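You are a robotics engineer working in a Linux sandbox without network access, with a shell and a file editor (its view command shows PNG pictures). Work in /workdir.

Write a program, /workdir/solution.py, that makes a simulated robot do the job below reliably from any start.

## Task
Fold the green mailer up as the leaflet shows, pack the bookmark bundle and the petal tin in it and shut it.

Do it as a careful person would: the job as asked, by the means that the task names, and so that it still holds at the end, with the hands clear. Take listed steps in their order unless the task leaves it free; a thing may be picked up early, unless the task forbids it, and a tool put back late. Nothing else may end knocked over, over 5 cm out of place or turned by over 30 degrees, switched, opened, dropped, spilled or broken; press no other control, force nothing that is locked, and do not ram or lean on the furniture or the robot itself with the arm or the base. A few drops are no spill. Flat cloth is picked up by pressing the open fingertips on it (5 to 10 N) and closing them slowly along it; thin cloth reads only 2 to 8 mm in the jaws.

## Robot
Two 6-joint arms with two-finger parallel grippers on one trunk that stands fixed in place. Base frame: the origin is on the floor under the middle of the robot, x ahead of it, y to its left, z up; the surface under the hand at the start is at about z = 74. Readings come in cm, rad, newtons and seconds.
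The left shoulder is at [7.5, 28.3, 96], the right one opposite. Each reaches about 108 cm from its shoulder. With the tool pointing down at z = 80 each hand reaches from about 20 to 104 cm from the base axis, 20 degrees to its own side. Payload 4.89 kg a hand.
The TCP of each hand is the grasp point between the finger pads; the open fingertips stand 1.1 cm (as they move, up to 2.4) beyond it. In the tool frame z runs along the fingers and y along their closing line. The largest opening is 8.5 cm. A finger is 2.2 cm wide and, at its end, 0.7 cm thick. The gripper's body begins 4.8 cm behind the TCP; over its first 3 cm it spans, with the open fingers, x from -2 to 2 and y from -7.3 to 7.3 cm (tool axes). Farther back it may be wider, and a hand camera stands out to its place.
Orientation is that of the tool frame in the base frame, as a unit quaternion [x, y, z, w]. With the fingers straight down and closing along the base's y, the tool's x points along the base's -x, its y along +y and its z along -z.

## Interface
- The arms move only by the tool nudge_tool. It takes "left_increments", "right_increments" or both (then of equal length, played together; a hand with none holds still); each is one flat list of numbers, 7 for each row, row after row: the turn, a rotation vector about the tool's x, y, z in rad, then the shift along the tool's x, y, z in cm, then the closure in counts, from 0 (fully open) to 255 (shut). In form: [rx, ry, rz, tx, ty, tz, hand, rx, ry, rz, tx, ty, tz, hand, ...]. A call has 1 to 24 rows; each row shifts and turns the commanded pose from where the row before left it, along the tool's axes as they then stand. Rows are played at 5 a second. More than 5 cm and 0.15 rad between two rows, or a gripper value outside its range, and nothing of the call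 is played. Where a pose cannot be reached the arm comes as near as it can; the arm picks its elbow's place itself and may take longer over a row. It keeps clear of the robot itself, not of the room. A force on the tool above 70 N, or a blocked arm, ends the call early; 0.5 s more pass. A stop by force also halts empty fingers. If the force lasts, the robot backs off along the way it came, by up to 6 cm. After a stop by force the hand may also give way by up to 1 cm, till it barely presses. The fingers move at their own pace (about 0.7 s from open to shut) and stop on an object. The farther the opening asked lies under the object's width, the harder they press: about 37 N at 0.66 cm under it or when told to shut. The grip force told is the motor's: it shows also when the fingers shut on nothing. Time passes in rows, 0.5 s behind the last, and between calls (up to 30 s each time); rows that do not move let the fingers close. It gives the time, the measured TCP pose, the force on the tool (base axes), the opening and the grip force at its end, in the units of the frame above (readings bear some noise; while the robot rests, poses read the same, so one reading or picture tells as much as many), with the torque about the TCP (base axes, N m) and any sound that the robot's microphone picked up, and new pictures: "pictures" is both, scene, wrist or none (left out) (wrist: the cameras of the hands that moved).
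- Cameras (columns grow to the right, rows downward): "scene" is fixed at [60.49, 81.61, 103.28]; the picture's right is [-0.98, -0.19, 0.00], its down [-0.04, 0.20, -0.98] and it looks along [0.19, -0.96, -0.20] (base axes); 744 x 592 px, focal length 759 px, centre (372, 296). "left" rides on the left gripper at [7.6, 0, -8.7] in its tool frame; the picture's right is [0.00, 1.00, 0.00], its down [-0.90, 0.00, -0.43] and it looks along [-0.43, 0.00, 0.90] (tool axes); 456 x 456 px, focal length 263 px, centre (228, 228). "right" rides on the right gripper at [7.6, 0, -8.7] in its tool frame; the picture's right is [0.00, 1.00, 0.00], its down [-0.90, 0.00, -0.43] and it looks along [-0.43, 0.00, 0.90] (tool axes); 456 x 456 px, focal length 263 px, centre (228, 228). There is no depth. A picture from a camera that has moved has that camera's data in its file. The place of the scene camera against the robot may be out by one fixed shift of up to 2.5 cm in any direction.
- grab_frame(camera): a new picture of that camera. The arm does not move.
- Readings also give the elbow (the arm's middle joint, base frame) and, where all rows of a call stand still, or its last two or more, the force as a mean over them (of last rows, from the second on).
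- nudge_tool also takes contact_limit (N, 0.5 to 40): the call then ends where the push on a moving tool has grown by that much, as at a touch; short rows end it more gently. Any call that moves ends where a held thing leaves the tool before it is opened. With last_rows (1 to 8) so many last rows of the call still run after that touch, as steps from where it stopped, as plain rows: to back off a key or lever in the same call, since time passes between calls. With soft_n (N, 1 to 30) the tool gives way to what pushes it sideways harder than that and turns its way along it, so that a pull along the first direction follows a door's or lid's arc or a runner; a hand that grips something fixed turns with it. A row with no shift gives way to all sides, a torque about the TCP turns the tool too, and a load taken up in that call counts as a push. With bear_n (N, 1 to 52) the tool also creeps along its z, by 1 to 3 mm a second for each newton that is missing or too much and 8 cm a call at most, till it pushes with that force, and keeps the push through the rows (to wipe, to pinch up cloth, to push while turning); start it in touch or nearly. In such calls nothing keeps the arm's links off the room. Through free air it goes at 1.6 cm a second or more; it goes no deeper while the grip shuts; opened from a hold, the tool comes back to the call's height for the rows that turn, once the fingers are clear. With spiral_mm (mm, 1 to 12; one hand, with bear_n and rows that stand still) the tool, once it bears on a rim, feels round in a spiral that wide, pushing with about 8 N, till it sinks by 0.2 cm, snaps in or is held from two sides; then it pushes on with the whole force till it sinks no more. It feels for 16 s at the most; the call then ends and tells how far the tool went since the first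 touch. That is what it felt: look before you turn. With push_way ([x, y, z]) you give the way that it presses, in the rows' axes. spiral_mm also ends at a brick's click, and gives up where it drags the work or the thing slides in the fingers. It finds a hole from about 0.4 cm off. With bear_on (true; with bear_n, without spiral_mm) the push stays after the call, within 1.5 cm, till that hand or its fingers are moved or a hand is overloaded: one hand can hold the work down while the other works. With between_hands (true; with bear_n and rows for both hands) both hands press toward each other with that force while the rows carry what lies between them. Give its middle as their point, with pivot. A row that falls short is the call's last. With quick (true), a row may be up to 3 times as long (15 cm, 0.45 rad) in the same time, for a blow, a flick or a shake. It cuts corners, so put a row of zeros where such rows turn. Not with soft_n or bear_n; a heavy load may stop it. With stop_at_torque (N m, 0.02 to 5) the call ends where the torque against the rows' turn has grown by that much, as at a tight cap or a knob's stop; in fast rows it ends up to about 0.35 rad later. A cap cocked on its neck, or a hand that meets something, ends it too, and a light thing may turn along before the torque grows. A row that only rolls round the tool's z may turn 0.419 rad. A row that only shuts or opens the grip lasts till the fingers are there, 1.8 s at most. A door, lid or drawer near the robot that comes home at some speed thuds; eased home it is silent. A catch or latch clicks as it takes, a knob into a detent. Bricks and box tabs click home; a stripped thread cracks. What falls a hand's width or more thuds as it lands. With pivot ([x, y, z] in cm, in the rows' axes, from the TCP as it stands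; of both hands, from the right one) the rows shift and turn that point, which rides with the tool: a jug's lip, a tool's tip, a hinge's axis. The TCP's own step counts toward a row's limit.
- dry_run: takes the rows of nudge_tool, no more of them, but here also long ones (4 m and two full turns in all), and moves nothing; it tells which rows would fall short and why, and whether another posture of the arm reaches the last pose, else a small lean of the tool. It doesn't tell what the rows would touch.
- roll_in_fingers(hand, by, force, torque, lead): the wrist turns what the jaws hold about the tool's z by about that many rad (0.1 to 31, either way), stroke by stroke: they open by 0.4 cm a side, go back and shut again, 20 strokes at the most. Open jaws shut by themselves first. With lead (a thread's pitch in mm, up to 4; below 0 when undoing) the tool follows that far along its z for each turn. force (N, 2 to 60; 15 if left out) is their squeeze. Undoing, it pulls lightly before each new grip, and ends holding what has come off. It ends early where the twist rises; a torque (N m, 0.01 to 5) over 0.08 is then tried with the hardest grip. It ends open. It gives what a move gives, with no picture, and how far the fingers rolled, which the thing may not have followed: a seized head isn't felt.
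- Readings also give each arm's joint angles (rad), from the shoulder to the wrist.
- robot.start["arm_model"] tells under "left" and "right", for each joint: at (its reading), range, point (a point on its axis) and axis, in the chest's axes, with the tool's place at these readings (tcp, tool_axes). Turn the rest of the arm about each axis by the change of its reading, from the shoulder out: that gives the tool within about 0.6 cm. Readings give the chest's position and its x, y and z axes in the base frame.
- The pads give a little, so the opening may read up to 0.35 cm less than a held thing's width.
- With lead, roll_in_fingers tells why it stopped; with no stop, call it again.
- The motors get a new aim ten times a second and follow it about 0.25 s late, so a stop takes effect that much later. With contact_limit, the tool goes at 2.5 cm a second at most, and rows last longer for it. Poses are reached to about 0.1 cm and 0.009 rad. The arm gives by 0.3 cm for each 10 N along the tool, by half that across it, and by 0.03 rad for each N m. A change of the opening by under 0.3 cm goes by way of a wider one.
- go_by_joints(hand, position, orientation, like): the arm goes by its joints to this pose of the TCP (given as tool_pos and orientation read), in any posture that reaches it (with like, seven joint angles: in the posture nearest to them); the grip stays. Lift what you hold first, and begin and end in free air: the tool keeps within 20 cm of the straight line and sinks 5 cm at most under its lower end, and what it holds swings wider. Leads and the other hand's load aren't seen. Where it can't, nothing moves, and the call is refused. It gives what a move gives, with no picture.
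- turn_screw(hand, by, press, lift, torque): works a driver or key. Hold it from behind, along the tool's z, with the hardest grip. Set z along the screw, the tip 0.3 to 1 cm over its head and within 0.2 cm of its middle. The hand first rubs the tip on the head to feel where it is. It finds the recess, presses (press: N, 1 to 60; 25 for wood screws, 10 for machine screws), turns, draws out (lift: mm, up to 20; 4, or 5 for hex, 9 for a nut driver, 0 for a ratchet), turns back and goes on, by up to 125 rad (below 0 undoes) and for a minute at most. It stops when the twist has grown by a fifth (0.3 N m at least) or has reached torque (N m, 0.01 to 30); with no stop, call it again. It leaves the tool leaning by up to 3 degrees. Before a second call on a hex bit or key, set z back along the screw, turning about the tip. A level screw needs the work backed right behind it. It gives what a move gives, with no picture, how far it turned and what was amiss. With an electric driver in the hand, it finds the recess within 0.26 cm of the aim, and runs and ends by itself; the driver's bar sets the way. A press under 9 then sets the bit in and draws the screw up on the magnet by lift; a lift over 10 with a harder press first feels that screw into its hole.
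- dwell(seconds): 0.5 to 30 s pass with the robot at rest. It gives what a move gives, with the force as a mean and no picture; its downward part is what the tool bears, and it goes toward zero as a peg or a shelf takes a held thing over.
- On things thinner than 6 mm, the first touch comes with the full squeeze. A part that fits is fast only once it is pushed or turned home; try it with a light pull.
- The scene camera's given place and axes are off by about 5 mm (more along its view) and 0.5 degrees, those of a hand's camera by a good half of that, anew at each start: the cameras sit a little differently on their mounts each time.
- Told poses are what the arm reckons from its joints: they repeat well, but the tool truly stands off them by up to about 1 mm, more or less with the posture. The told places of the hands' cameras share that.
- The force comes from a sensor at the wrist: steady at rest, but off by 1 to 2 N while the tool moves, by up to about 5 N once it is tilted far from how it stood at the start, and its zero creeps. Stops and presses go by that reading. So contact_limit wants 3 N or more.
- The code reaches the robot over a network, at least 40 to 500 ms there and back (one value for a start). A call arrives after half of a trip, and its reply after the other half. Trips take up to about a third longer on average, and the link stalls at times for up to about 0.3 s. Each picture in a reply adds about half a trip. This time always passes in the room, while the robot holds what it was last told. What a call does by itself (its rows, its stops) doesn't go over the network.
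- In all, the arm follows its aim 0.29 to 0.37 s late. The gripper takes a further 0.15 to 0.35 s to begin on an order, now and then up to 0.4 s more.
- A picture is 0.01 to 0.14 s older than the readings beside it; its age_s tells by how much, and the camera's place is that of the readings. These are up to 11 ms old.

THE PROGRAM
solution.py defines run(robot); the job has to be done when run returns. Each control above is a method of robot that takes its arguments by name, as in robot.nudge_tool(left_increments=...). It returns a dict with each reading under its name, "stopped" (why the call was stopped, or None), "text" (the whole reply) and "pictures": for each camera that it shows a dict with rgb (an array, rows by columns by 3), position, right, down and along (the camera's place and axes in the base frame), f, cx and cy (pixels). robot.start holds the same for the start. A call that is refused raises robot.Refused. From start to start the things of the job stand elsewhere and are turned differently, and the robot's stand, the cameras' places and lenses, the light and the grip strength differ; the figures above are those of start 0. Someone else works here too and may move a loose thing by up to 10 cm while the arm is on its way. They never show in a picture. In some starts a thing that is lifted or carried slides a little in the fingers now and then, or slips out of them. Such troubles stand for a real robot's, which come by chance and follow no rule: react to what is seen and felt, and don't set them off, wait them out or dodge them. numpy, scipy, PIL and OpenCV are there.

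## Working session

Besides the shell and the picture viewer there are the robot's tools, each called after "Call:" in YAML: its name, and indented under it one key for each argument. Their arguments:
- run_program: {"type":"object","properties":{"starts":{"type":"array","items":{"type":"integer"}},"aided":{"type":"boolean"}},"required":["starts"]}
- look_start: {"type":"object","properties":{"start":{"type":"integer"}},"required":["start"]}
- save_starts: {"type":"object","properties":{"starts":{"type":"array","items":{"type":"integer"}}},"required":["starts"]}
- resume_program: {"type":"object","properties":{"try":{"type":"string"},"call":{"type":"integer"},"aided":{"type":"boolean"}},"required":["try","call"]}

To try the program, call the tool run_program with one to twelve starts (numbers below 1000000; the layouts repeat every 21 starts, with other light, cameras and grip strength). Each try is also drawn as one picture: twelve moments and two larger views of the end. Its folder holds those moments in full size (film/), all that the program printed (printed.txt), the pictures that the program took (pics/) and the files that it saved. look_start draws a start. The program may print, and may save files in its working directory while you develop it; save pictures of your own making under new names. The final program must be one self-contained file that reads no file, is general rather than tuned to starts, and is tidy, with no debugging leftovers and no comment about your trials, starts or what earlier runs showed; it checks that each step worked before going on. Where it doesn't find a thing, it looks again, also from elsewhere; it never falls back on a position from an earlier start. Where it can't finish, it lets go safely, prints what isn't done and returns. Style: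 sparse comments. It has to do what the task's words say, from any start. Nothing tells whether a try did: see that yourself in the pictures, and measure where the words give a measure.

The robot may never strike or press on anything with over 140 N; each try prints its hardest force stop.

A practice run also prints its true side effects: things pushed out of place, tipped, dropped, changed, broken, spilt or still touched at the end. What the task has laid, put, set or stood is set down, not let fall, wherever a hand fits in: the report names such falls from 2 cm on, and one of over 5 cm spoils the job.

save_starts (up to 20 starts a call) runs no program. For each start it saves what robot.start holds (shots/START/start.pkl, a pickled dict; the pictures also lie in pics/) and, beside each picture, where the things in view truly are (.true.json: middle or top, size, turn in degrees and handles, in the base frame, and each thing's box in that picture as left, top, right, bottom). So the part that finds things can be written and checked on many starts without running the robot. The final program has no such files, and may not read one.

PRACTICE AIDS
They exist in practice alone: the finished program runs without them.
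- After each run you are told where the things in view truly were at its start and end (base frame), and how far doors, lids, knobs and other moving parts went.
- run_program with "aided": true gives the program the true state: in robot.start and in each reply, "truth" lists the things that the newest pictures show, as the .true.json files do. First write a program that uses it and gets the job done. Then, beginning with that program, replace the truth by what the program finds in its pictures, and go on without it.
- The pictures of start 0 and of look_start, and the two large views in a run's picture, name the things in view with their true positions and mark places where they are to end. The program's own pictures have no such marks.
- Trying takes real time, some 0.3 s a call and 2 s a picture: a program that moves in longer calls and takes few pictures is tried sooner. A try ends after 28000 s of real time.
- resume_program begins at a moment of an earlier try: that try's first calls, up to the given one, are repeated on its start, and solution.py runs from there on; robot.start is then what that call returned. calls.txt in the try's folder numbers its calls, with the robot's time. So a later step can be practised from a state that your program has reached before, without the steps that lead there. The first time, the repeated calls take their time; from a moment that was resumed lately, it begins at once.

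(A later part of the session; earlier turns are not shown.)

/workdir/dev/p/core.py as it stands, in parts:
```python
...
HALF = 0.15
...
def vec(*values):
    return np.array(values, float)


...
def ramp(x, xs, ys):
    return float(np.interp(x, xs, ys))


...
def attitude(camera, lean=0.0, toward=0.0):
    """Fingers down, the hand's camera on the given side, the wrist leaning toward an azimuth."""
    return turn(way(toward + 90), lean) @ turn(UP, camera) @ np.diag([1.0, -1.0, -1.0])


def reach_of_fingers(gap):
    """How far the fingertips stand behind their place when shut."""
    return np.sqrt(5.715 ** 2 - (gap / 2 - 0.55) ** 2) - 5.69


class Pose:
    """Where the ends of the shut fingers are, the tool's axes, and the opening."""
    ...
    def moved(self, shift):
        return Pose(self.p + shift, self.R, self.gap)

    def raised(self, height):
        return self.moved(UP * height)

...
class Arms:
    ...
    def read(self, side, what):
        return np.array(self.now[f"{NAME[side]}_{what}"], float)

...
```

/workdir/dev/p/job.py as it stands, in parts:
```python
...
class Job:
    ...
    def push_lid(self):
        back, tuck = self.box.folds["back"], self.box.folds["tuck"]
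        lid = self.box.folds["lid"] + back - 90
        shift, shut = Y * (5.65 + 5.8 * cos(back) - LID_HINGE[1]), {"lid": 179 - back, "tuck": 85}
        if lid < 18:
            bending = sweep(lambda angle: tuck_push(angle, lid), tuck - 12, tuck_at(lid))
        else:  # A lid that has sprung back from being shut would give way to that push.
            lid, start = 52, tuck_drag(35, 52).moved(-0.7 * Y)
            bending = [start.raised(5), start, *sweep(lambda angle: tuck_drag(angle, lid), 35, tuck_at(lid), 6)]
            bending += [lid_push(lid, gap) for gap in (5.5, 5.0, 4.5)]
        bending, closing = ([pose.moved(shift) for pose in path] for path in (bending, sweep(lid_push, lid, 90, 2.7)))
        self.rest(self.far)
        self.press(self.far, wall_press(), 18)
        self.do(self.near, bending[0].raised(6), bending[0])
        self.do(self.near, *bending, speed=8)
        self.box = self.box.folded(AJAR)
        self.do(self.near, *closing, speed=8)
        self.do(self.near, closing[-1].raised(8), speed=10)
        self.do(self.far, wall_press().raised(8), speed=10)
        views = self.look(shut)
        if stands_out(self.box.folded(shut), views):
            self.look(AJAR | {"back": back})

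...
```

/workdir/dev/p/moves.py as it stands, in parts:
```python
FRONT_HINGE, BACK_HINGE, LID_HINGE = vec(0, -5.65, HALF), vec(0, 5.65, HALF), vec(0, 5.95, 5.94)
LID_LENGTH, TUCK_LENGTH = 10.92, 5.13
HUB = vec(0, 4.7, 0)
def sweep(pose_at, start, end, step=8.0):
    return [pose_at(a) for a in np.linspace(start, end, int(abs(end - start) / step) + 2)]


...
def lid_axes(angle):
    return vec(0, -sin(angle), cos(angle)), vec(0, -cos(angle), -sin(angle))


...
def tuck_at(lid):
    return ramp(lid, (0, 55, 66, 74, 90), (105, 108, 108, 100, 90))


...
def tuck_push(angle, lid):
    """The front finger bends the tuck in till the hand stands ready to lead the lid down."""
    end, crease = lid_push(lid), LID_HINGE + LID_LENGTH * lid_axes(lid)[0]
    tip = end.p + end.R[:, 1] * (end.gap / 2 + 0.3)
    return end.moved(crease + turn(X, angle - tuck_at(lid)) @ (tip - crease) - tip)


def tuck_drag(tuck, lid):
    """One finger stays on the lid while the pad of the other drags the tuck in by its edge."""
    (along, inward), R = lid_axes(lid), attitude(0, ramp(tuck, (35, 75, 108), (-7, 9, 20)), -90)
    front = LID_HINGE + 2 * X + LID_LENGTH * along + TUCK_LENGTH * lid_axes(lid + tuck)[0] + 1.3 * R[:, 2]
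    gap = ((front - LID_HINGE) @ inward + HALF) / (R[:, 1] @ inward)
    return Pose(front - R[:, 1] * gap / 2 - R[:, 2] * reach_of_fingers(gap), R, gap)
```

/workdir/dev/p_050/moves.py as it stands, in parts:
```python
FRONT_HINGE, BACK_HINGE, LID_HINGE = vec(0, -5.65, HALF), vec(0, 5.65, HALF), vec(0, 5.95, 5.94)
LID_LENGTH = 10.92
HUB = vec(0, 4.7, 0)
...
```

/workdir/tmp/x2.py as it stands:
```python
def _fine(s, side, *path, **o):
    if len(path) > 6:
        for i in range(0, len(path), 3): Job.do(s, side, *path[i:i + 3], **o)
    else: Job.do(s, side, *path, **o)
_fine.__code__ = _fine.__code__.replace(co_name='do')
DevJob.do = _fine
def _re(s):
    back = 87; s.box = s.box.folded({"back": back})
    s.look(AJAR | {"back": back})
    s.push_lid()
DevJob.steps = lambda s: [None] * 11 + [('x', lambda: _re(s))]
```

```bash
cd /workdir; python3 - <<'E'
p='dev/p/job.py'; s=open(p).read()
old=s[s.index("        else:  # A lid that has"):s.index("        bending, closing = ")]
new='''        else:
            lid, bending = SPRUNG_LID, tuck_rebend()
'''
s=s.replace(old,new)
open(p,'w').write(s)
p='dev/p/moves.py'; s=open(p).read()
s=s[:s.index("\n\ndef tuck_drag")]
s+='''

def astride(tuck, reach, overlap=0.0):
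    """One fingertip rests on the half-shut lid; the other lies that far out on the tuck, or overlaps its edge."""
    (along, inward), R = lid_axes(SPRUNG_LID), attitude(0, ramp(tuck, (35, 75, 108), (-7, 9, 20)), -90)
    front = LID_HINGE + 2 * X + LID_LENGTH * along + reach * lid_axes(SPRUNG_LID + tuck)[0] + overlap * R[:, 2]
    gap = ((front - LID_HINGE) @ inward + HALF) / (R[:, 1] @ inward)
    return Pose(front - R[:, 1] * gap / 2 - R[:, 2] * reach_of_fingers(gap), R, gap)


def tuck_rebend():
    """A lid that has sprung back gives way to a push on its tuck, so a pad first drags the tuck in by its edge."""
    drag = sweep(lambda angle: astride(angle, TUCK_LENGTH, 1.3), 35, 114, 6)
    press = sweep(lambda angle: astride(angle, 3.45), 45, tuck_at(SPRUNG_LID), 6)
    return [drag[0].moved(vec(0, -0.7, 5)), drag[0].moved(-0.7 * Y), *drag, *drag[::-2], drag[0], *[press[0]] * 2, *press]
'''
s=s.replace("LID_LENGTH, TUCK_LENGTH = 10.92, 5.13","LID_LENGTH, TUCK_LENGTH, SPRUNG_LID = 10.92, 5.13, 52")
open(p,'w').write(s)
E
sed -i 's/range(0, len(path), 3): Job.do(s, side, \*path\[i:i + 3\]/range(0, len(path), 4): Job.do(s, side, *path[i:i + 4]/' tmp/x2.py
cd dev;  EXTRA=tmp/x2.py ./mk "snap=('push_lid',)" 051_start46 11
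```

```text
resume 051_start46 249
```

Call:
resume_program:
  try: "051_start46"
  call: 249
  aided: true

```text
start 46: the program ran to its end; ended at 713 s after 49 calls; force stops 0; side effects: none; picture: runs/055_start46/film.png
truly, at the start (base frame, cm): green mailer middle [71.0, -3.9, 74.1], turned -75.0 degrees; bookmark bundle middle [91.1, 27.3, 74.8], turned -129.0 degrees; green mailer inside top [71.4, -3.8, 74.3], turned -75.0 degrees; petal tin middle [95.1, -18.8, 74.9], turned -4.0 degrees; green mailer right front ear middle [65.9, -17.2, 74.1], turned to -0.0 degrees (shut 90.0, open 0.0); green mailer right wall top middle [75.0, -18.9, 74.1], turned to 0.0 degrees (shut 90.0, open 0.0); green mailer right outer wall middle [74.2, -15.8, 74.1], turned to -0.0 degrees (shut 90.0, open 0.0); green mailer right inner wall middle [75.9, -21.9, 74.1], turned to 0.0 degrees (shut 90.0, open 0.0); green mailer front wall middle [62.7, -6.2, 74.1], turned to 0.0 degrees (shut 90.0, open 0.0); green mailer left inner wall middle [66.1, 14.1, 74.1], turned to 0.0 degrees (shut 90.0, open 0.0); green mailer left wall top middle [66.9, 11.0, 74.1], turned to 0.0 degrees (shut 90.0, open 0.0); green mailer left front ear middle [59.8, 4.9, 74.1], turned to -0.0 degrees (shut 90.0, open 0.0); green mailer left outer wall middle [67.7, 7.9, 74.1], turned to -0.0 degrees (shut 90.0, open 0.0); green mailer right back ear middle [82.1, -12.8, 74.1], turned to 0.0 degrees (shut 90.0, open 0.0); green mailer left back ear middle [76.1, 9.3, 74.1], turned to 0.0 degrees (shut 90.0, open 0.0); green mailer back wall middle [79.2, -1.7, 74.1], turned to -0.0 degrees (shut 90.0, open 0.0)
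truly, at the end (base frame, cm): green mailer middle [71.9, 6.4, 74.1], turned -98.0 degrees; bookmark bundle middle [72.2, 6.5, 75.1], turned 81.0 degrees; green mailer inside top [72.3, 6.4, 74.3], turned -98.0 degrees; petal tin middle [72.0, 6.3, 76.9], turned -16.0 degrees; green mailer tuck flap middle [68.2, 7.0, 89.1], turned to -6.7 degrees (shut 90.0, open 0.0); green mailer right lid wing middle [71.4, -1.8, 82.0], turned to 88.6 degrees (shut 90.0, open 0.0); green mailer left lid wing middle [73.6, 14.5, 82.0], turned to 88.8 degrees (shut 90.0, open 0.0); green mailer lid middle [74.0, 6.2, 83.6], turned to 54.1 degrees (shut 90.0, open 0.0); green mailer right wall top middle [70.6, -2.5, 80.0], turned to 90.3 degrees (shut 90.0, open 0.0); green mailer left wall top middle [73.1, 15.4, 79.9], turned to 90.7 degrees (shut 90.0, open 0.0); green mailer right front ear middle [67.3, -2.0, 77.1], turned to 89.4 degrees (shut 90.0, open 0.0); green mailer left front ear middle [69.7, 15.8, 77.1], turned to 89.4 degrees (shut 90.0, open 0.0); green mailer right outer wall middle [70.6, -2.8, 77.1], turned to 89.5 degrees (shut 90.0, open 0.0); green mailer right inner wall middle [70.7, -2.1, 77.1], turned to 89.0 degrees (shut 90.0, open 0.0); green mailer left inner wall middle [73.1, 15.0, 77.1], turned to 88.6 degrees (shut 90.0, open 0.0); green mailer left outer wall middle [73.2, 15.7, 77.1], turned to 89.5 degrees (shut 90.0, open 0.0)
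truly, parts that move: green mailer right front ear turns from 90 (shut) to 0 (open) degrees: -0 at the start, -0 to 90 on the way, 89.4 at the end; green mailer right wall top turns from 90 (shut) to 0 (open) degrees: 0 at the start, 0 to 90.4 on the way, 90.3 at the end; green mailer right outer wall turns from 90 (shut) to 0 (open) degrees: -0 at the start, -0 to 90.4 on the way, 89.5 at the end; green mailer right inner wall turns from 90 (shut) to 0 (open) degrees: 0 at the start, 0 to 89 on the way, 89 at the end; green mailer front wall turns from 90 (shut) to 0 (open) degrees: 0 at the start, 0 to 85 on the way, 85 at the end; green mailer left inner wall turns from 90 (shut) to 0 (open) degrees: 0 at the start, 0 to 88.6 on the way, 88.6 at the end; green mailer left wall top turns from 90 (shut) to 0 (open) degrees: 0 at the start, 0 to 91.7 on the way, 90.7 at the end; green mailer left front ear turns from 90 (shut) to 0 (open) degrees: -0 at the start, -0 to 89.5 on the way, 89.4 at the end
```

```bash
cd /workdir; dev/logs 055 | cut -d' ' -f1,4-
```

```text
==
#252 M 69.9 6.7 -92 F=85 L=48 T=43 B=87 | err -0.06 -0.02 0.1 Lw+8
#255 10 r* F[-1 0 0] l F[1 -2 1] M 69.9 6.7 -92 F=85 B=87 L=48 T=43
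#257 10 r* F[1 -5 18] l F[1 -1 2] M 69.9 6.7 -92 F=85 B=87 L=48 T=43
#259 11 r F[1 -4 17] l* F[0 1 0] g8.19 M 69.9 6.7 -92 F=85 B=87 L=48 T=43
#261 12 r F[0 -4 18] l* F[1 1 0] g8.24 M 69.9 6.7 -92 F=85 L=56 T=43 B=87
#263 12 r F[0 -4 17] l* F[-1 -1 1] g8.55 M 69.9 6.7 -92 F=85 L=55 T=47 B=86
#265 12 r F[0 -2 17] l* F[1 -4 6] g8.11 M 69.9 6.7 -92 F=85 L=56 T=66 B=84
#267 12 r F[0 -2 16] l* F[1 -1 12] g6.99 M 69.9 6.7 -92 F=85 L=51 T=90 B=84
#269 12 r F[0 -3 17] l* F[1 3 5] g7.88 M 69.9 6.7 -92 F=85 L=48 T=67 B=88
#271 12 r F[0 -3 17] l* F[1 2 -1] g8.53 M 69.8 6.8 -91 F=85 L=48 T=26 B=91
#273 12 r F[0 -2 16] l* F[2 -2 3] g4.60 M 69.7 6.8 -91 F=85 L=51 T=-10 B=89
#275 12 r F[0 -1 16] l* F[2 -2 3] g5.07 M 69.8 6.8 -91 F=85 L=58 B=84
#277 12 r F[-1 2 15] l* F[-2 -7 6] g4.84 M 70.2 6.7 -93 F=85 L=61 T=3 B=84
#279 12 r F[-1 5 15] l* F[-1 -8 6] g4.24 M 71.1 6.4 -97 F=85 L=65 T=-3 B=84
#281 14 r F[-1 5 15] l* F[-2 -7 5] g4.24 M 71.1 6.4 -97 F=85 L=71 T=-7 B=84
 stopped in row 4 (left hand): the held thing left the tool
#284 14 r F[-2 2 13] l* F[1 -4 3] g4.03 M 72.0 6.4 -99 F=85 L=80 T=-24 B=84
#286 14 r F[-2 1 14] l* F[0 -3 3] g3.93 M 72.1 6.3 -99 F=85 L=88 T=-41 B=85
#288 14 r F[-2 1 14] l* F[1 -3 3] g3.93 M 72.1 6.3 -99 F=85 L=95 T=-55 B=84
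#290 15 r F[-2 2 14] l* F[1 1 0] g4.16 M 71.9 6.4 -98 F=85 B=84 L=57 T=-8
#292 16 r* F[-1 0 -1] l F[1 1 0] g4.16 M 71.9 6.4 -98 F=85 L=57 T=-7 B=84
#295 M 71.9 6.4 -98 F=85 L=54 T=-7 B=84 | err 0.11 0.02 0.1 L+44 T+84 Lw+8 B+3
#298 M 71.9 6.4 -98 L=54 T=-7 B=84 | err -0.15 -0.01 0.0 Lw+8
```

```bash
cd /workdir; python3 - <<'E'
p='dev/p/moves.py'; s=open(p).read()
s=s[:s.index("    drag = sweep(")]
s+='''    drag = sweep(lambda angle: astride(angle, TUCK_LENGTH, 1.3), 35, 130, 6)
    release = [astride(100, TUCK_LENGTH, 1.3), astride(72, 6.1, 0.3), astride(40, 6.3), *[astride(45, 3.45)] * 2]
    press = sweep(lambda angle: astride(angle, 3.45), 45, tuck_at(SPRUNG_LID), 6)
    return [drag[0].moved(vec(0, -0.7, 5)), drag[0].moved(-0.7 * Y), *drag, *release, *press]
'''
open(p,'w').write(s)
E
cd dev;  EXTRA=tmp/x2.py ./mk "snap=('push_lid',)" 051_start46 11
```

```text
resume 051_start46 249
```

Call:
resume_program:
  try: "051_start46"
  call: 249
  aided: true

```text
start 46: the program ran to its end; ended at 715 s after 46 calls; force stops 0; side effects: none; picture: runs/056_start46/film.png
truly, at the start (base frame, cm): green mailer middle [71.0, -3.9, 74.1], turned -75.0 degrees; bookmark bundle middle [91.1, 27.3, 74.8], turned -129.0 degrees; green mailer inside top [71.4, -3.8, 74.3], turned -75.0 degrees; petal tin middle [95.1, -18.8, 74.9], turned -4.0 degrees; green mailer right front ear middle [65.9, -17.2, 74.1], turned to -0.0 degrees (shut 90.0, open 0.0); green mailer right wall top middle [75.0, -18.9, 74.1], turned to 0.0 degrees (shut 90.0, open 0.0); green mailer right outer wall middle [74.2, -15.8, 74.1], turned to -0.0 degrees (shut 90.0, open 0.0); green mailer right inner wall middle [75.9, -21.9, 74.1], turned to 0.0 degrees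 (shut 90.0, open 0.0); green mailer front wall middle [62.7, -6.2, 74.1], turned to 0.0 degrees (shut 90.0, open 0.0); green mailer left inner wall middle [66.1, 14.1, 74.1], turned to 0.0 degrees (shut 90.0, open 0.0); green mailer left wall top middle [66.9, 11.0, 74.1], turned to 0.0 degrees (shut 90.0, open 0.0); green mailer left front ear middle [59.8, 4.9, 74.1], turned to -0.0 degrees (shut 90.0, open 0.0); green mailer left outer wall middle [67.7, 7.9, 74.1], turned to -0.0 degrees (shut 90.0, open 0.0); green mailer right back ear middle [82.1, -12.8, 74.1], turned to 0.0 degrees (shut 90.0, open 0.0); green mailer left back ear middle [76.1, 9.3, 74.1], turned to 0.0 degrees (shut 90.0, open 0.0); green mailer back wall middle [79.2, -1.7, 74.1], turned to -0.0 degrees (shut 90.0, open 0.0)
truly, at the end (base frame, cm): green mailer middle [70.3, 6.6, 74.1], turned -93.0 degrees; bookmark bundle middle [70.6, 6.6, 75.1], turned 86.0 degrees; petal tin middle [70.4, 6.5, 76.9], turned -11.0 degrees; green mailer tuck flap middle [65.9, 6.8, 87.5], turned to 41.0 degrees (shut 90.0, open 0.0); green mailer right lid wing middle [70.5, -1.7, 82.2], turned to 88.6 degrees (shut 90.0, open 0.0); green mailer left lid wing middle [71.4, 14.8, 82.2], turned to 88.8 degrees (shut 90.0, open 0.0); green mailer lid middle [72.5, 6.5, 83.7], turned to 52.7 degrees (shut 90.0, open 0.0); green mailer right wall top middle [69.7, -2.4, 80.0], turned to 90.3 degrees (shut 90.0, open 0.0); green mailer left wall top middle [70.8, 15.6, 79.9], turned to 90.9 degrees (shut 90.0, open 0.0); green mailer right front ear middle [66.3, -2.2, 77.1], turned to 89.4 degrees (shut 90.0, open 0.0); green mailer left front ear middle [67.4, 15.8, 77.1], turned to 89.4 degrees (shut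 90.0, open 0.0); green mailer right outer wall middle [69.7, -2.8, 77.1], turned to 89.5 degrees (shut 90.0, open 0.0); green mailer right inner wall middle [69.8, -2.0, 77.1], turned to 89.0 degrees (shut 90.0, open 0.0); green mailer left outer wall middle [70.8, 15.9, 77.1], turned to 89.5 degrees (shut 90.0, open 0.0); green mailer left inner wall middle [70.8, 15.2, 77.1], turned to 88.4 degrees (shut 90.0, open 0.0); green mailer front wall middle [64.4, 6.9, 77.0], turned to 84.4 degrees (shut 90.0, open 0.0)
truly, parts that move: green mailer right front ear turns from 90 (shut) to 0 (open) degrees: -0 at the start, -0 to 90 on the way, 89.4 at the end; green mailer right wall top turns from 90 (shut) to 0 (open) degrees: 0 at the start, 0 to 90.4 on the way, 90.3 at the end; green mailer right outer wall turns from 90 (shut) to 0 (open) degrees: -0 at the start, -0 to 90.4 on the way, 89.5 at the end; green mailer right inner wall turns from 90 (shut) to 0 (open) degrees: 0 at the start, 0 to 89 on the way, 89 at the end; green mailer front wall turns from 90 (shut) to 0 (open) degrees: 0 at the start, 0 to 85 on the way, 84.4 at the end; green mailer left inner wall turns from 90 (shut) to 0 (open) degrees: 0 at the start, 0 to 88.4 on the way, 88.4 at the end; green mailer left wall top turns from 90 (shut) to 0 (open) degrees: 0 at the start, 0 to 91.7 on the way, 90.9 at the end; green mailer left front ear turns from 90 (shut) to 0 (open) degrees: -0 at the start, -0 to 89.5 on the way, 89.4 at the end
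```

```bash
cd /workdir; dev/logs 056 | cut -d' ' -f1,4-
```

```text
==
#252 M 69.9 6.7 -92 F=85 L=48 T=43 B=87 | err -0.12 -0.03 0.2 Lw+6
#255 10 r* F[-1 0 0] l F[1 -1 1] M 69.9 6.7 -92 F=85 B=87 L=48 T=43
#257 10 r* F[0 -5 18] l F[1 -1 2] M 69.9 6.7 -92 F=85 B=87 L=48 T=43
#259 11 r F[-1 -5 19] l* F[0 1 0] g8.19 M 69.9 6.7 -92 F=85 B=87 L=48 T=43
#261 12 r F[-1 -5 19] l* F[1 1 0] g8.19 M 69.9 6.7 -92 F=85 L=56 T=43 B=87
#263 12 r F[-1 -4 18] l* F[2 -2 2] g8.55 M 69.9 6.7 -92 F=85 L=53 T=44 B=87
#265 12 r F[-1 -3 18] l* F[1 -6 8] g8.01 M 69.9 6.7 -92 F=85 L=56 T=63 B=84
#267 12 r F[0 -3 17] l* F[-1 -6 18] g6.97 M 69.9 6.7 -92 F=85 L=50 T=87 B=84
#269 12 r F[-1 -3 19] l* F[2 3 5] g7.44 M 69.9 6.7 -92 F=85 L=44 T=88 B=90
#271 12 r F[-1 -3 17] l* F[1 0 0] g4.55 M 69.9 6.7 -92 F=85 L=50 T=50 B=90
#273 12 r F[0 -2 18] l* F[1 0 1] g4.76 M 69.9 6.7 -92 F=85 L=54 T=56 B=90
#275 12 r F[-1 -3 18] l* F[2 0 1] g5.80 M 70.0 6.7 -92 F=85 L=59 T=61 B=89
#277 12 r F[-1 -1 17] l* F[1 -3 1] g4.11 M 70.2 6.6 -93 F=85 L=64 T=87 B=84
#279 14 r F[-1 -2 17] l* F[0 -2 2] g4.11 M 70.2 6.6 -93 F=85 L=70 T=84 B=84
#281 14 r F[-1 -1 17] l* F[0 -3 2] g4.16 M 70.3 6.6 -93 F=84 L=76 T=74 B=84
#283 14 r F[-1 -1 17] l* F[2 1 2] g4.08 M 70.3 6.6 -93 F=84 L=86 T=50 B=84
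#285 14 r F[-1 -2 17] l* F[1 1 8] g4.16 M 70.3 6.6 -93 F=84 L=92 T=26 B=84
#287 15 r F[-1 -1 17] l* F[1 0 -1] g4.08 M 70.3 6.6 -93 F=84 B=84 L=53 T=41
#289 16 r* F[-1 0 0] l F[1 1 0] g4.08 M 70.3 6.6 -93 F=84 L=53 T=41 B=84
#292 M 70.3 6.6 -93 F=84 L=53 T=41 B=84 | err -0.08 0.01 -0.4 Lw+7
#295 M 70.3 6.6 -93 F=84 L=53 T=41 B=84 | err -0.08 0.02 -0.4 Lw+7
```

```bash
cd /workdir; cp dev/p/moves.py tmp/moves_astride.py; python3 - <<'E'
p='dev/p/moves.py'; s=open(p).read()
s=s[:s.index("\n\ndef astride")].replace("LID_LENGTH, TUCK_LENGTH, SPRUNG_LID = 10.92, 5.13, 52","LID_LENGTH = 10.92")
open(p,'w').write(s)
p='dev/p/job.py'; s=open(p).read()
old=s[s.index("        if lid < 18:"):s.index("        bending, closing = ")]
new='''        if lid > 18:  # A lid that has sprung back is limp, so the push on its tuck drives the back wall out.
            shift = 0.65 * Y
        bending = sweep(lambda angle: tuck_push(angle, lid), tuck - 12, tuck_at(lid))
'''
s=s.replace(old,new)
open(p,'w').write(s)
E
sed -i 's/, 4): Job.do(s, side, \*path\[i:i + 4\]/, 2): Job.do(s, side, *path[i:i + 2]/' tmp/x2.py
cd dev;  EXTRA=tmp/x2.py ./mk "snap=('push_lid',)" 051_start46 11
```

```text
resume 051_start46 249
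```

Call:
resume_program:
  try: "051_start46"
  call: 249
  aided: true

```text
start 46: the program ran to its end; ended at 706 s after 50 calls; force stops 0; side effects: none; picture: runs/057_start46/film.png
truly, at the start (base frame, cm): green mailer middle [71.0, -3.9, 74.1], turned -75.0 degrees; bookmark bundle middle [91.1, 27.3, 74.8], turned -129.0 degrees; green mailer inside top [71.4, -3.8, 74.3], turned -75.0 degrees; petal tin middle [95.1, -18.8, 74.9], turned -4.0 degrees; green mailer right front ear middle [65.9, -17.2, 74.1], turned to -0.0 degrees (shut 90.0, open 0.0); green mailer right wall top middle [75.0, -18.9, 74.1], turned to 0.0 degrees (shut 90.0, open 0.0); green mailer right outer wall middle [74.2, -15.8, 74.1], turned to -0.0 degrees (shut 90.0, open 0.0); green mailer right inner wall middle [75.9, -21.9, 74.1], turned to 0.0 degrees (shut 90.0, open 0.0); green mailer front wall middle [62.7, -6.2, 74.1], turned to 0.0 degrees (shut 90.0, open 0.0); green mailer left inner wall middle [66.1, 14.1, 74.1], turned to 0.0 degrees (shut 90.0, open 0.0); green mailer left wall top middle [66.9, 11.0, 74.1], turned to 0.0 degrees (shut 90.0, open 0.0); green mailer left front ear middle [59.8, 4.9, 74.1], turned to -0.0 degrees (shut 90.0, open 0.0); green mailer left outer wall middle [67.7, 7.9, 74.1], turned to -0.0 degrees (shut 90.0, open 0.0); green mailer right back ear middle [82.1, -12.8, 74.1], turned to 0.0 degrees (shut 90.0, open 0.0); green mailer left back ear middle [76.1, 9.3, 74.1], turned to 0.0 degrees (shut 90.0, open 0.0); green mailer back wall middle [79.2, -1.7, 74.1], turned to -0.0 degrees (shut 90.0, open 0.0)
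truly, at the end (base frame, cm): green mailer middle [69.9, 6.7, 74.1], turned -92.0 degrees; bookmark bundle middle [70.2, 6.7, 75.1], turned 88.0 degrees; petal tin middle [70.0, 6.6, 76.9], turned -9.0 degrees; green mailer tuck flap middle [64.6, 6.8, 86.9], turned to 34.2 degrees (shut 90.0, open 0.0); green mailer right lid wing middle [69.9, -1.6, 81.7], turned to 88.6 degrees (shut 90.0, open 0.0); green mailer left lid wing middle [70.4, 14.9, 81.7], turned to 88.8 degrees (shut 90.0, open 0.0); green mailer lid middle [71.5, 6.6, 83.3], turned to 54.8 degrees (shut 90.0, open 0.0); green mailer right wall top middle [69.6, -2.3, 80.0], turned to 90.4 degrees (shut 90.0, open 0.0); green mailer left wall top middle [70.2, 15.7, 79.9], turned to 91.7 degrees (shut 90.0, open 0.0); green mailer right front ear middle [66.2, -2.2, 77.1], turned to 89.4 degrees (shut 90.0, open 0.0); green mailer left front ear middle [66.8, 15.8, 77.1], turned to 89.4 degrees (shut 90.0, open 0.0); green mailer right outer wall middle [69.6, -2.7, 77.1], turned to 89.5 degrees (shut 90.0, open 0.0); green mailer right inner wall middle [69.6, -2.0, 77.1], turned to 88.9 degrees (shut 90.0, open 0.0); green mailer left outer wall middle [70.2, 16.0, 77.1], turned to 89.5 degrees (shut 90.0, open 0.0); green mailer left inner wall middle [70.2, 15.3, 77.1], turned to 87.6 degrees (shut 90.0, open 0.0); green mailer front wall middle [64.0, 6.9, 77.0], turned to 85.0 degrees (shut 90.0, open 0.0)
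truly, parts that move: green mailer right front ear turns from 90 (shut) to 0 (open) degrees: -0 at the start, -0 to 89.5 on the way, 89.4 at the end; green mailer right wall top turns from 90 (shut) to 0 (open) degrees: 0 at the start, 0 to 90.4 on the way, 90.4 at the end; green mailer right outer wall turns from 90 (shut) to 0 (open) degrees: -0 at the start, -0 to 89.7 on the way, 89.5 at the end; green mailer right inner wall turns from 90 (shut) to 0 (open) degrees: 0 at the start, 0 to 89 on the way, 88.9 at the end; green mailer front wall turns from 90 (shut) to 0 (open) degrees: 0 at the start, 0 to 85 on the way, 85 at the end; green mailer left inner wall turns from 90 (shut) to 0 (open) degrees: 0 at the start, 0 to 87.6 on the way, 87.6 at the end; green mailer left wall top turns from 90 (shut) to 0 (open) degrees: 0 at the start, 0 to 91.7 on the way, 91.7 at the end; green mailer left front ear turns from 90 (shut) to 0 (open) degrees: -0 at the start, -0 to 89.4 on the way, 89.4 at the end
```

```bash
cd /workdir; dev/logs 057 | cut -d' ' -f1,4-
```

```text
==
#252 M 69.9 6.7 -92 F=85 L=48 T=43 B=87 | err 0.18 -0.03 0.2 L-10 T+14 B+7
#255 9 r* F[-1 0 0] l F[1 -1 1] M 69.9 6.7 -92 F=85 B=87 L=48 T=43
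#257 9 r* F[0 -3 16] l F[1 -1 1] M 69.9 6.7 -92 F=85 B=87 L=48 T=43
#259 10 r F[-1 -2 16] l* F[1 0 0] g4.16 M 69.9 6.7 -92 F=85 B=87 L=48 T=43
#261 11 r F[-1 -2 16] l* F[1 0 0] g4.16 M 69.9 6.7 -92 F=85 B=87 L=48 T=43
#263 11 r F[-1 -2 16] l* F[1 0 1] g4.16 M 69.9 6.7 -92 F=85 B=87 L=52 T=43
#265 11 r F[-1 -2 16] l* F[1 0 1] g4.16 M 69.9 6.7 -92 F=85 L=58 T=43 B=87
#267 11 r F[-2 -2 16] l* F[1 -1 1] g4.16 M 69.9 6.7 -92 F=85 L=63 T=43 B=87
#269 11 r F[-1 -2 16] l* F[1 0 0] g4.16 M 69.9 6.7 -92 F=85 B=87 L=65 T=43
#271 13 r F[-1 -2 15] l* F[1 0 0] g4.11 M 69.9 6.7 -92 F=85 L=68 T=43 B=87
#273 13 r F[0 -1 15] l* F[2 0 1] g4.11 M 69.9 6.7 -92 F=85 L=73 T=43 B=87
#275 13 r F[0 -1 15] l* F[1 1 1] g4.11 M 69.9 6.7 -92 F=85 L=78 T=43 B=87
#277 13 r F[0 -2 16] l* F[1 0 1] g4.11 M 69.9 6.7 -92 F=85 L=82 T=43 B=87
#279 13 r F[0 -1 16] l* F[2 0 1] g4.16 M 69.9 6.7 -92 F=85 L=85 T=43 B=87
#281 13 r F[0 -2 15] l* F[1 0 2] g4.16 M 69.9 6.7 -92 F=85 L=86 T=43 B=87
#283 13 r F[0 -2 16] l* F[0 1 2] g4.11 M 69.9 6.7 -92 F=85 L=87 T=40 B=87
#285 13 r F[0 -1 16] l* F[1 1 4] g4.16 M 69.9 6.7 -92 F=85 L=89 T=32 B=87
#287 13 r F[0 -2 16] l* F[1 0 6] g4.21 M 69.9 6.7 -92 F=85 L=90 T=23 B=87
#289 13 r F[0 -1 15] l* F[1 0 8] g4.21 M 69.9 6.7 -92 F=85 L=90 T=19 B=87
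#291 14 r F[0 -1 15] l* F[1 0 0] g4.16 M 69.9 6.7 -92 F=85 B=87 L=55 T=34
#293 15 r* F[-2 0 0] l F[1 0 -1] g4.16 M 69.9 6.7 -92 F=85 L=55 T=34 B=87
#296 M 69.9 6.7 -92 F=85 L=55 T=34 B=87 | err 0.16 0.05 0.2 L+36 T+48 Rw-13 Lw-15 B+3
#299 M 69.9 6.7 -92 F=85 L=55 T=34 B=87 | err 0.15 0.02 0.1 Rw+3
```

```bash
cd /workdir; python3 - <<'E'
p='dev/p/moves.py'; s=open(p).read()
s=s.replace("LID_LENGTH = 10.92","LID_LENGTH, SPRUNG_LID = 10.92, 52")
s+='''

def astride(tuck, reach):
    """One fingertip rests on the half-shut lid and the other on the tuck, that far from its crease."""
    (along, inward), R = lid_axes(SPRUNG_LID), attitude(0, ramp(tuck, (35, 75, 108), (-7, 9, 20)), -90)
    front = LID_HINGE + 2 * X + LID_LENGTH * along + reach * lid_axes(SPRUNG_LID + tuck)[0]
    gap = ((front - LID_HINGE) @ inward + HALF) / (R[:, 1] @ inward)
    return Pose(front - R[:, 1] * gap / 2 - R[:, 2] * reach_of_fingers(gap), R, gap)


def tuck_rebend():
    press = sweep(lambda angle: astride(angle, ramp(angle, (60, 108), (4.3, 3.45))), 30, tuck_at(SPRUNG_LID), 6)
    return [astride(30, 7.5).raised(5), astride(30, 7.5), press[0], *press]
'''
open(p,'w').write(s)
p='dev/p/job.py'; s=open(p).read()
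old=s[s.index("        if lid > 18:"):s.index("        bending, closing = ")]
new='''        if lid < 18:
            bending = sweep(lambda angle: tuck_push(angle, lid), tuck - 12, tuck_at(lid))
        else:  # A lid that has sprung back is limp, and the push on its tuck drives the back wall out.
            lid, bending, shift = SPRUNG_LID, tuck_rebend(), 0.65 * Y
'''
s=s.replace(old,new)
open(p,'w').write(s)
E
sed -i 's/, 2): Job.do(s, side, \*path\[i:i + 2\]/, 3): Job.do(s, side, *path[i:i + 3]/' tmp/x2.py
cd dev;  EXTRA=tmp/x2.py ./mk "snap=('push_lid',)" 051_start46 11
```

```text
resume 051_start46 249
```

Call:
resume_program:
  try: "051_start46"
  call: 249
  aided: true

```text
start 46: the program ran to its end; ended at 705 s after 44 calls; force stops 0; side effects: none; picture: runs/058_start46/film.png
truly, at the start (base frame, cm): green mailer middle [71.0, -3.9, 74.1], turned -75.0 degrees; bookmark bundle middle [91.1, 27.3, 74.8], turned -129.0 degrees; green mailer inside top [71.4, -3.8, 74.3], turned -75.0 degrees; petal tin middle [95.1, -18.8, 74.9], turned -4.0 degrees; green mailer right front ear middle [65.9, -17.2, 74.1], turned to -0.0 degrees (shut 90.0, open 0.0); green mailer right wall top middle [75.0, -18.9, 74.1], turned to 0.0 degrees (shut 90.0, open 0.0); green mailer right outer wall middle [74.2, -15.8, 74.1], turned to -0.0 degrees (shut 90.0, open 0.0); green mailer right inner wall middle [75.9, -21.9, 74.1], turned to 0.0 degrees (shut 90.0, open 0.0); green mailer front wall middle [62.7, -6.2, 74.1], turned to 0.0 degrees (shut 90.0, open 0.0); green mailer left inner wall middle [66.1, 14.1, 74.1], turned to 0.0 degrees (shut 90.0, open 0.0); green mailer left wall top middle [66.9, 11.0, 74.1], turned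 to 0.0 degrees (shut 90.0, open 0.0); green mailer left front ear middle [59.8, 4.9, 74.1], turned to -0.0 degrees (shut 90.0, open 0.0); green mailer left outer wall middle [67.7, 7.9, 74.1], turned to -0.0 degrees (shut 90.0, open 0.0); green mailer right back ear middle [82.1, -12.8, 74.1], turned to 0.0 degrees (shut 90.0, open 0.0); green mailer left back ear middle [76.1, 9.3, 74.1], turned to 0.0 degrees (shut 90.0, open 0.0); green mailer back wall middle [79.2, -1.7, 74.1], turned to -0.0 degrees (shut 90.0, open 0.0)
truly, at the end (base frame, cm): green mailer middle [71.7, 6.0, 74.1], turned -103.0 degrees; bookmark bundle middle [72.0, 6.0, 75.1], turned 77.0 degrees; green mailer inside top [72.1, 5.9, 74.3], turned -103.0 degrees; petal tin middle [71.7, 5.9, 76.9], turned -20.0 degrees; green mailer tuck flap middle [67.3, 7.0, 87.4], turned to 35.1 degrees (shut 90.0, open 0.0); green mailer right lid wing middle [70.5, -2.2, 82.0], turned to 88.6 degrees (shut 90.0, open 0.0); green mailer left lid wing middle [74.1, 13.9, 82.0], turned to 88.8 degrees (shut 90.0, open 0.0); green mailer lid middle [73.7, 5.5, 83.6], turned to 54.1 degrees (shut 90.0, open 0.0); green mailer right wall top middle [69.7, -2.8, 80.0], turned to 90.4 degrees (shut 90.0, open 0.0); green mailer left wall top middle [73.7, 14.8, 79.9], turned to 91.6 degrees (shut 90.0, open 0.0); green mailer right front ear middle [66.4, -2.1, 77.1], turned to 89.4 degrees (shut 90.0, open 0.0); green mailer right outer wall middle [69.7, -3.1, 77.1], turned to 89.5 degrees (shut 90.0, open 0.0); green mailer right inner wall middle [69.8, -2.4, 77.1], turned to 88.9 degrees (shut 90.0, open 0.0); green mailer left front ear middle [70.4, 15.5, 77.1], turned to 89.4 degrees (shut 90.0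, open 0.0); green mailer right back ear middle [73.1, -3.6, 77.1], turned to 89.4 degrees (shut 90.0, open 0.0); green mailer front wall middle [66.0, 7.3, 77.0], turned to 85.0 degrees (shut 90.0, open 0.0)
truly, parts that move: green mailer right front ear turns from 90 (shut) to 0 (open) degrees: -0 at the start, -0 to 90 on the way, 89.4 at the end; green mailer right wall top turns from 90 (shut) to 0 (open) degrees: 0 at the start, 0 to 90.4 on the way, 90.4 at the end; green mailer right outer wall turns from 90 (shut) to 0 (open) degrees: -0 at the start, -0 to 90.4 on the way, 89.5 at the end; green mailer right inner wall turns from 90 (shut) to 0 (open) degrees: 0 at the start, 0 to 89 on the way, 88.9 at the end; green mailer front wall turns from 90 (shut) to 0 (open) degrees: 0 at the start, 0 to 85 on the way, 85 at the end; green mailer left inner wall turns from 90 (shut) to 0 (open) degrees: 0 at the start, 0 to 87.7 on the way, 87.7 at the end; green mailer left wall top turns from 90 (shut) to 0 (open) degrees: 0 at the start, 0 to 91.7 on the way, 91.6 at the end; green mailer left front ear turns from 90 (shut) to 0 (open) degrees: -0 at the start, -0 to 89.4 on the way, 89.4 at the end
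```

```bash
cd /workdir; dev/logs 058 | cut -d' ' -f1,4-
```

```text
==
#252 M 69.9 6.7 -92 F=85 L=48 T=43 B=87 | err 0.17 -0.03 0.1 L-9 T+16 B+6
#255 10 r* F[-1 0 0] l F[1 -1 1] M 69.9 6.7 -92 F=85 B=87 L=48 T=43
#257 10 r* F[-1 -3 16] l F[0 -1 1] M 69.9 6.7 -92 F=85 B=87 L=48 T=43
#259 11 r F[-1 -1 16] l* F[1 0 -1] g7.59 M 69.9 6.7 -92 F=85 B=87 L=48 T=43
#261 12 r F[-1 -2 16] l* F[1 0 0] g4.39 M 69.9 6.7 -92 F=85 B=87 L=53 T=43
#263 12 r F[0 -2 15] l* F[1 0 0] g5.43 M 69.9 6.7 -92 F=85 L=54 T=47 B=87
#265 12 r F[0 -2 16] l* F[2 -1 1] g5.95 M 69.9 6.7 -92 F=85 L=59 T=53 B=86
#267 12 r F[0 -1 15] l* F[1 -3 2] g5.56 M 69.9 6.7 -92 F=85 L=64 T=65 B=85
#269 12 r F[-1 0 15] l* F[0 -4 2] g4.76 M 70.8 6.4 -97 F=85 L=67 T=71 B=84
#271 12 r F[0 1 15] l* F[-1 -4 2] g4.08 M 71.5 6.1 -101 F=85 L=68 T=68 B=84
#273 14 r F[0 1 15] l* F[0 -2 2] g4.08 M 71.7 6.0 -103 F=85 L=74 T=58 B=84
#275 14 r F[0 1 14] l* F[0 -1 1] g4.08 M 71.7 6.0 -103 F=85 L=78 T=56 B=84
#277 14 r F[0 1 15] l* F[0 0 2] g4.08 M 71.7 6.0 -103 F=85 L=81 T=50 B=84
#279 14 r F[-1 1 16] l* F[2 0 2] g4.03 M 71.7 6.0 -103 F=85 L=87 T=44 B=84
#281 14 r F[-1 2 14] l* F[1 0 6] g4.08 M 71.7 6.0 -103 F=85 L=91 T=27 B=84
#283 14 r F[0 2 14] l* F[1 0 8] g4.11 M 71.7 6.0 -103 F=85 L=92 T=22 B=84
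#285 15 r F[0 1 15] l* F[1 0 -1] g4.03 M 71.7 6.0 -103 F=85 B=84 L=54 T=35
#287 16 r* F[-1 0 -1] l F[1 0 -1] g4.03 M 71.7 6.0 -103 F=85 L=54 T=35 B=84
#290 M 71.7 6.0 -103 F=85 L=54 T=35 B=84 | err -0.14 0.05 0.3 L+36 T+50 B+10
#293 M 71.7 6.0 -103 F=85 L=54 T=35 B=84 | err -0.06 0.04 0.2 Lw+6
```

```bash
cd /workdir; for r in 050 048 051_start70 051_start91; do dev/logs $r 'push_lid' 110 | grep -v '^==' | cut -d' ' -f3- | paste - - | cut -c1-220; done; grep -l "push_lid 1[0-9] r" runs/*/log.txt | head; grep -n "push_lid" runs/04[0-7]*/log.txt | grep " F\[" | head -30 | cut -c1-200
```

```text
push_lid_flaps M 68.9 7.0 -87 T=40 Li=87 B=88 | err 0.03 -0.11 -0.2 L+4 T-3 Lt-3 Li+3	push_lid M 68.9 7.0 -87 L=91 T=88 Li=87 B=88 | err 0.02 0.03 -0.2 T-5 Rw-14 Lt-3 Li+3 B+3
push_lid_flaps M 68.4 6.2 -89 T=39 B=86 | err -0.03 -0.07 -0.2 L+3 T-5	push_lid M 68.7 6.3 -90 L=93 T=86 B=87 | err 0.06 -0.03 0.2 
push_lid_flaps M 69.1 6.7 -88 T=40 B=86 | err 0.08 0.19 -0.2 L+4 T-6	push_lid M 69.2 6.7 -88 L=93 T=86 B=86 | err 0.05 0.14 -0.2 B+3
push_lid_flaps M 74.2 6.3 -88 T=40 Li=87 B=86 | err 0.12 0.09 -0.3 L+4 T-4 Rw+4 Lt-3 Li+3	push_lid M 74.3 6.3 -89 L=94 T=84 Li=87 B=85 | err 0.10 0.09 0.5 Rw-11 Lt-3 Li+3
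push_lid_flaps M 70.4 6.7 -87 T=40 B=86 | err -0.07 0.12 0.2 T-5	push_lid M 70.6 6.7 -87 L=92 T=86 B=87 | err 0.13 0.10 -0.2 T-7 Rw-13
push_lid_flaps M 68.7 6.2 -90 T=40 Rt=86 Ri=93 B=85 | err 0.12 0.18 -0.3 L+3 T-3 Rt+3 Ri-3	push_lid M 68.8 6.2 -90 L=97 T=82 Rt=86 Ri=93 B=85 | err 0.09 0.21 -0.5 L-3 T+3 Rw-17 Rt+3 Ri-3 Lw-1
push_lid_flaps M 69.5 6.5 -89 T=40 Li=87 B=88 | err -0.03 0.01 0.6 L+3 T-4 Lt-3 Li+3	push_lid M 69.6 6.5 -89 L=91 T=88 Li=87 B=88 | err -0.03 0.03 0.2 T-3 Lt-3 Li+3
push_lid_flaps M 69.5 6.4 -90 T=40 B=85 | err -0.01 0.15 0.5 T-5	push_lid M 69.6 6.5 -90 L=94 T=84 B=85 | err 0.07 0.21 0.2 L-3 Rw-13 Lw-17
push_lid_flaps M 73.5 5.7 -93 T=40 Li=87 B=86 | err 0.12 -0.13 0.3 Lt-3 Li+3	push_lid M 73.7 5.7 -93 L=92 T=86 Li=87 B=87 | err 0.13 -0.14 -0.1 Rw-15 Lt-3 Li+3
push_lid_flaps M 69.2 5.7 -90 T=40 B=85 | err -0.00 0.06 0.3 T-3	push_lid M 69.3 5.8 -90 L=93 T=85 B=86 | err 0.10 0.04 -0.1 Rw-15 Lw-19
push_lid_flaps M 69.0 6.5 -89 T=40 Li=87 B=86 | err 0.03 0.08 0.2 T-5 Lt-3 Li+3	push_lid M 69.2 6.6 -89 F=85 L=92 T=86 B=87 | err 0.11 0.05 -0.0 Rw-15
push_lid_flaps M 67.7 6.3 -90 T=40 B=87 | err -0.12 0.18 0.2 Lw+4	push_lid M 67.8 6.3 -90 F=86 B=88 L=92 T=86 | err 0.11 0.14 0.1 B+3 T-4 Lw+4
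push_lid_flaps M 68.9 6.5 -88 T=40 B=85 | err 0.03 0.17 0.4 T-4	push_lid M 69.2 6.6 -89 F=87 B=86 L=93 T=86 | err 0.08 0.08 0.6 Rw-14
push_lid_flaps M 69.1 6.6 -87 T=40 B=87 | err 0.15 0.11 -0.1 L+4 T-5 Rw+4	push_lid M 69.2 6.6 -87 F=86 L=92 T=86 B=86 | err 0.12 0.09 -0.3 Rw-11 B+3
push_lid_flaps M 68.9 6.1 -90 T=40 B=85 | err 0.07 -0.03 0.4 	push_lid M 68.9 6.1 -90 F=84 B=85 L=93 T=85 | err 0.02 0.04 0.5 B+3 Rw-16 Lw-16
push_lid_flaps M 68.8 -30.9 -80 T=40 Rw=87 Lw=86 B=85 | err -0.03 0.09 -0.6 Rw+3	push_lid M 68.9 -30.9 -80 L=94 T=84 B=85 | err -0.01 0.13 -0.2 L-8 T+3 Rw-14 Lw-22 B+3
push_lid_flaps M 68.8 -30.7 -80 T=41 B=87 | err 0.05 0.02 -0.5 Rw+3 B+3	push_lid M 68.9 -30.7 -80 L=92 T=87 B=88 | err 0.04 0.03 0.0 T-6 Rw+3
runs/046_start44/log.txt
runs/046_start47/log.txt
runs/046_start52/log.txt
runs/052_start46/log.txt
runs/053_start46/log.txt
runs/054_start46/log.txt
runs/055_start46/log.txt
runs/056_start46/log.txt
runs/057_start46/log.txt
runs/058_start46/log.txt
runs/046_start44/log.txt:85:#280 839s push_lid 4 r* F[1 0 1] l F[ 0  0 -1] M 73.3 6.6 0.0 -91 t0 | F=86 B=86 T=40 Rfe=90 Rw=87 Ro=90 Rt=82 Ri=97 Lw=89 Lt=83 Li=96
runs/046_start44/log.txt:86:#282 842s push_lid 4 r* F[ 1 -3 14] l F[-1  0 -1] M 73.3 6.6 0.0 -91 t0 | F=86 B=86 T=40 Rfe=90 Rw=87 Ro=90 Rt=82 Ri=97 Lw=89 Lt=83 Li=96
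runs/046_start44/log.txt:87:#284 847s push_lid 6 r F[ 1 -3 14] l* F[0 0 0] g4.09 M 73.3 6.6 0.0 -91 t0 | F=86 B=86 T=40 Rfe=90 Rw=87 Ro=90 Rt=82 Ri=97 Lw=89 Lt=83 Li=96
runs/046_start44/log.txt:88:#286 851s push_lid 7 r F[ 0 -3 14] l* F[-1 -1  4] g4.13 M 73.3 6.6 0.0 -91 t0 | F=86 B=86 L=6 T=103 Rfe=90 Rw=87 Ro=90 Rt=82 Ri=97 Lw=89 Lt=83 Li=96
runs/046_start44/log.txt:89:#289 861s push_lid 8 r F[ 0  0 13] l* F[ 0 -1  3] g4.09 M 73.5 6.6 0.0 -92 t0 | F=86 L=92 T=86 Rfe=90 Rw=89 Ro=90 Rt=82 Ri=97 Lfe=90 Lw=89 Lt=83 Li=96 B=88
runs/046_start44/log.txt:90:#291 864s push_lid 9 r F[ 1 -1 13] l* F[-1  0 -1] g4.09 M 73.5 6.6 0.0 -92 t0 | F=86 B=88 L=92 T=86 Rfe=90 Rw=89 Ro=90 Rt=82 Ri=97 Lfe=90 Lw=89 Lt=83
runs/046_start44/log.txt:91:#293 866s push_lid 10 r* F[0 0 0] l F[ 0  0 -1] g4.09 M 73.5 6.6 0.0 -92 t0 | F=86 L=92 T=86 Rfe=90 Rw=89 Ro=90 Rt=82 Ri=97 Lfe=90 Lw=89 Lt=83 Li=96 B=88
runs/046_start47/log.txt:76:#256 659s push_lid 4 r* F[0 0 0] l F[-2  0  1] M 68.6 6.6 0.0 -90 t0 | F=85 B=87 T=40 Rfe=90 Rbe=90 Rw=88 Ro=90 Rt=81 Ri=98 Lw=89 Lt=86
runs/046_start47/log.txt:77:#258 660s push_lid 4 r* F[ 1 -3 16] l F[-2  0  1] M 68.6 6.6 0.0 -90 t0 | F=85 B=87 T=40 Rfe=90 Rbe=90 Rw=88 Ro=90 Rt=81 Ri=98 Lt=86 Li=94
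runs/046_start47/log.txt:78:#260 664s push_lid 6 r F[ 1 -3 16] l* F[-1  0  1] g4.05 M 68.6 6.6 0.0 -90 t0 | F=85 B=87 T=40 Rfe=90 Rbe=90 Rw=88 Ro=90 Rt=81 Ri=98 Lw=89 Lt=86
runs/046_start47/log.txt:79:#262 667s push_lid 7 r F[ 1 -3 16] l* F[ 0 -1  5] g4.08 M 68.6 6.6 0.0 -90 t0 | F=85 B=87 L=6 T=102 Rfe=90 Rbe=90 Rw=88 Ro=90 Rt=81 Ri=98 Lw=89 Lt=86
runs/046_start47/log.txt:81:#266 675s push_lid 8 r F[0 0 2] l* F[0 0 3] g4.05 M 69.2 6.6 0.0 -92 t0 | F=85 L=94 T=85 Rfe=90 Rw=89 Ro=90 Rt=81 Ri=98 Lfe=89 Lw=89 Lt=86 Li=94 B=86
runs/046_start47/log.txt:82:#268 677s push_lid 9 r F[0 1 1] l* F[0 0 0] g4.05 M 69.2 6.6 0.0 -92 t0 | F=85 B=86 L=94 T=85 Rfe=90 Rw=89 Ro=90 Rt=81 Ri=98 Lfe=89 Lw=89 Lt=86
runs/046_start47/log.txt:83:#270 679s push_lid 10 r* F[0 1 0] l F[0 1 0] g4.05 M 69.2 6.6 0.0 -92 t0 | F=85 L=94 T=85 Rfe=90 Rw=89 Ro=90 Rt=81 Ri=98 Lfe=89 Lw=89 Lt=86 Li=94 B=86
runs/046_start52/log.txt:95:#268 724s push_lid 4 r* F[0 0 1] l F[1 1 1] M 74.8 5.6 0.0 -87 t0 | F=85 B=85 T=39 Rfe=90 Rbe=90 Rw=88 Ro=90 Rt=82 Ri=98 Lw=88 Lt=86
runs/046_start52/log.txt:96:#270 726s push_lid 4 r* F[ 1 -4 15] l F[1 1 0] M 74.8 5.6 0.0 -87 t0 | F=85 B=85 T=39 Rfe=90 Rbe=90 Rw=88 Ro=90 Rt=82 Ri=98 Lt=86 Li=93
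runs/046_start52/log.txt:97:#272 729s push_lid 6 r F[ 1 -3 16] l* F[1 0 1] g4.09 M 74.8 5.6 0.0 -87 t0 | F=85 B=85 T=39 Rfe=90 Rbe=90 Rw=88 Ro=90 Rt=82 Ri=98 Lw=88 Lt=86
runs/046_start52/log.txt:98:#274 732s push_lid 7 r F[ 1 -3 15] l* F[ 0 -1  4] g4.09 M 74.9 5.6 0.0 -87 t0 | F=85 B=85 L=6 T=101 Rfe=90 Rbe=90 Rw=88 Ro=90 Rt=82 Ri=98 Lw=88 Lt=86
runs/046_start52/log.txt:99:#277 741s push_lid 8 r F[ 1 -1 14] l* F[1 0 3] g4.09 M 74.9 5.6 0.0 -87 t0 | F=85 L=96 T=82 Rfe=90 Rw=89 Ro=90 Rt=82 Ri=98 Lfe=89 Lw=89 Lt=86 Li=93 B=84
runs/046_start52/log.txt:100:#279 743s push_lid 9 r F[ 2 -1 15] l* F[1 0 0] g4.09 M 74.9 5.6 0.0 -87 t0 | F=85 B=84 L=96 T=82 Rfe=90 Rw=89 Ro=90 Rt=82 Ri=98 Lfe=89 Lw=89 Lt=86
runs/046_start52/log.txt:101:#281 745s push_lid 10 r* F[1 0 0] l F[1 0 0] g4.09 M 74.9 5.6 0.0 -87 t0 | F=85 L=96 T=82 Rfe=90 Rw=89 Ro=90 Rt=82 Ri=98 Lfe=89 Lw=89 Lt=86 Li=93 B=84
```

```bash
cd /workdir; sed -i 's/self.press(self.far, wall_press(), 18)/self.press(self.far, wall_press(), 32)/' dev/p/job.py; cd dev;  EXTRA=tmp/x2.py ./mk "snap=('push_lid',)" 051_start46 11
```

```text
resume 051_start46 249
```

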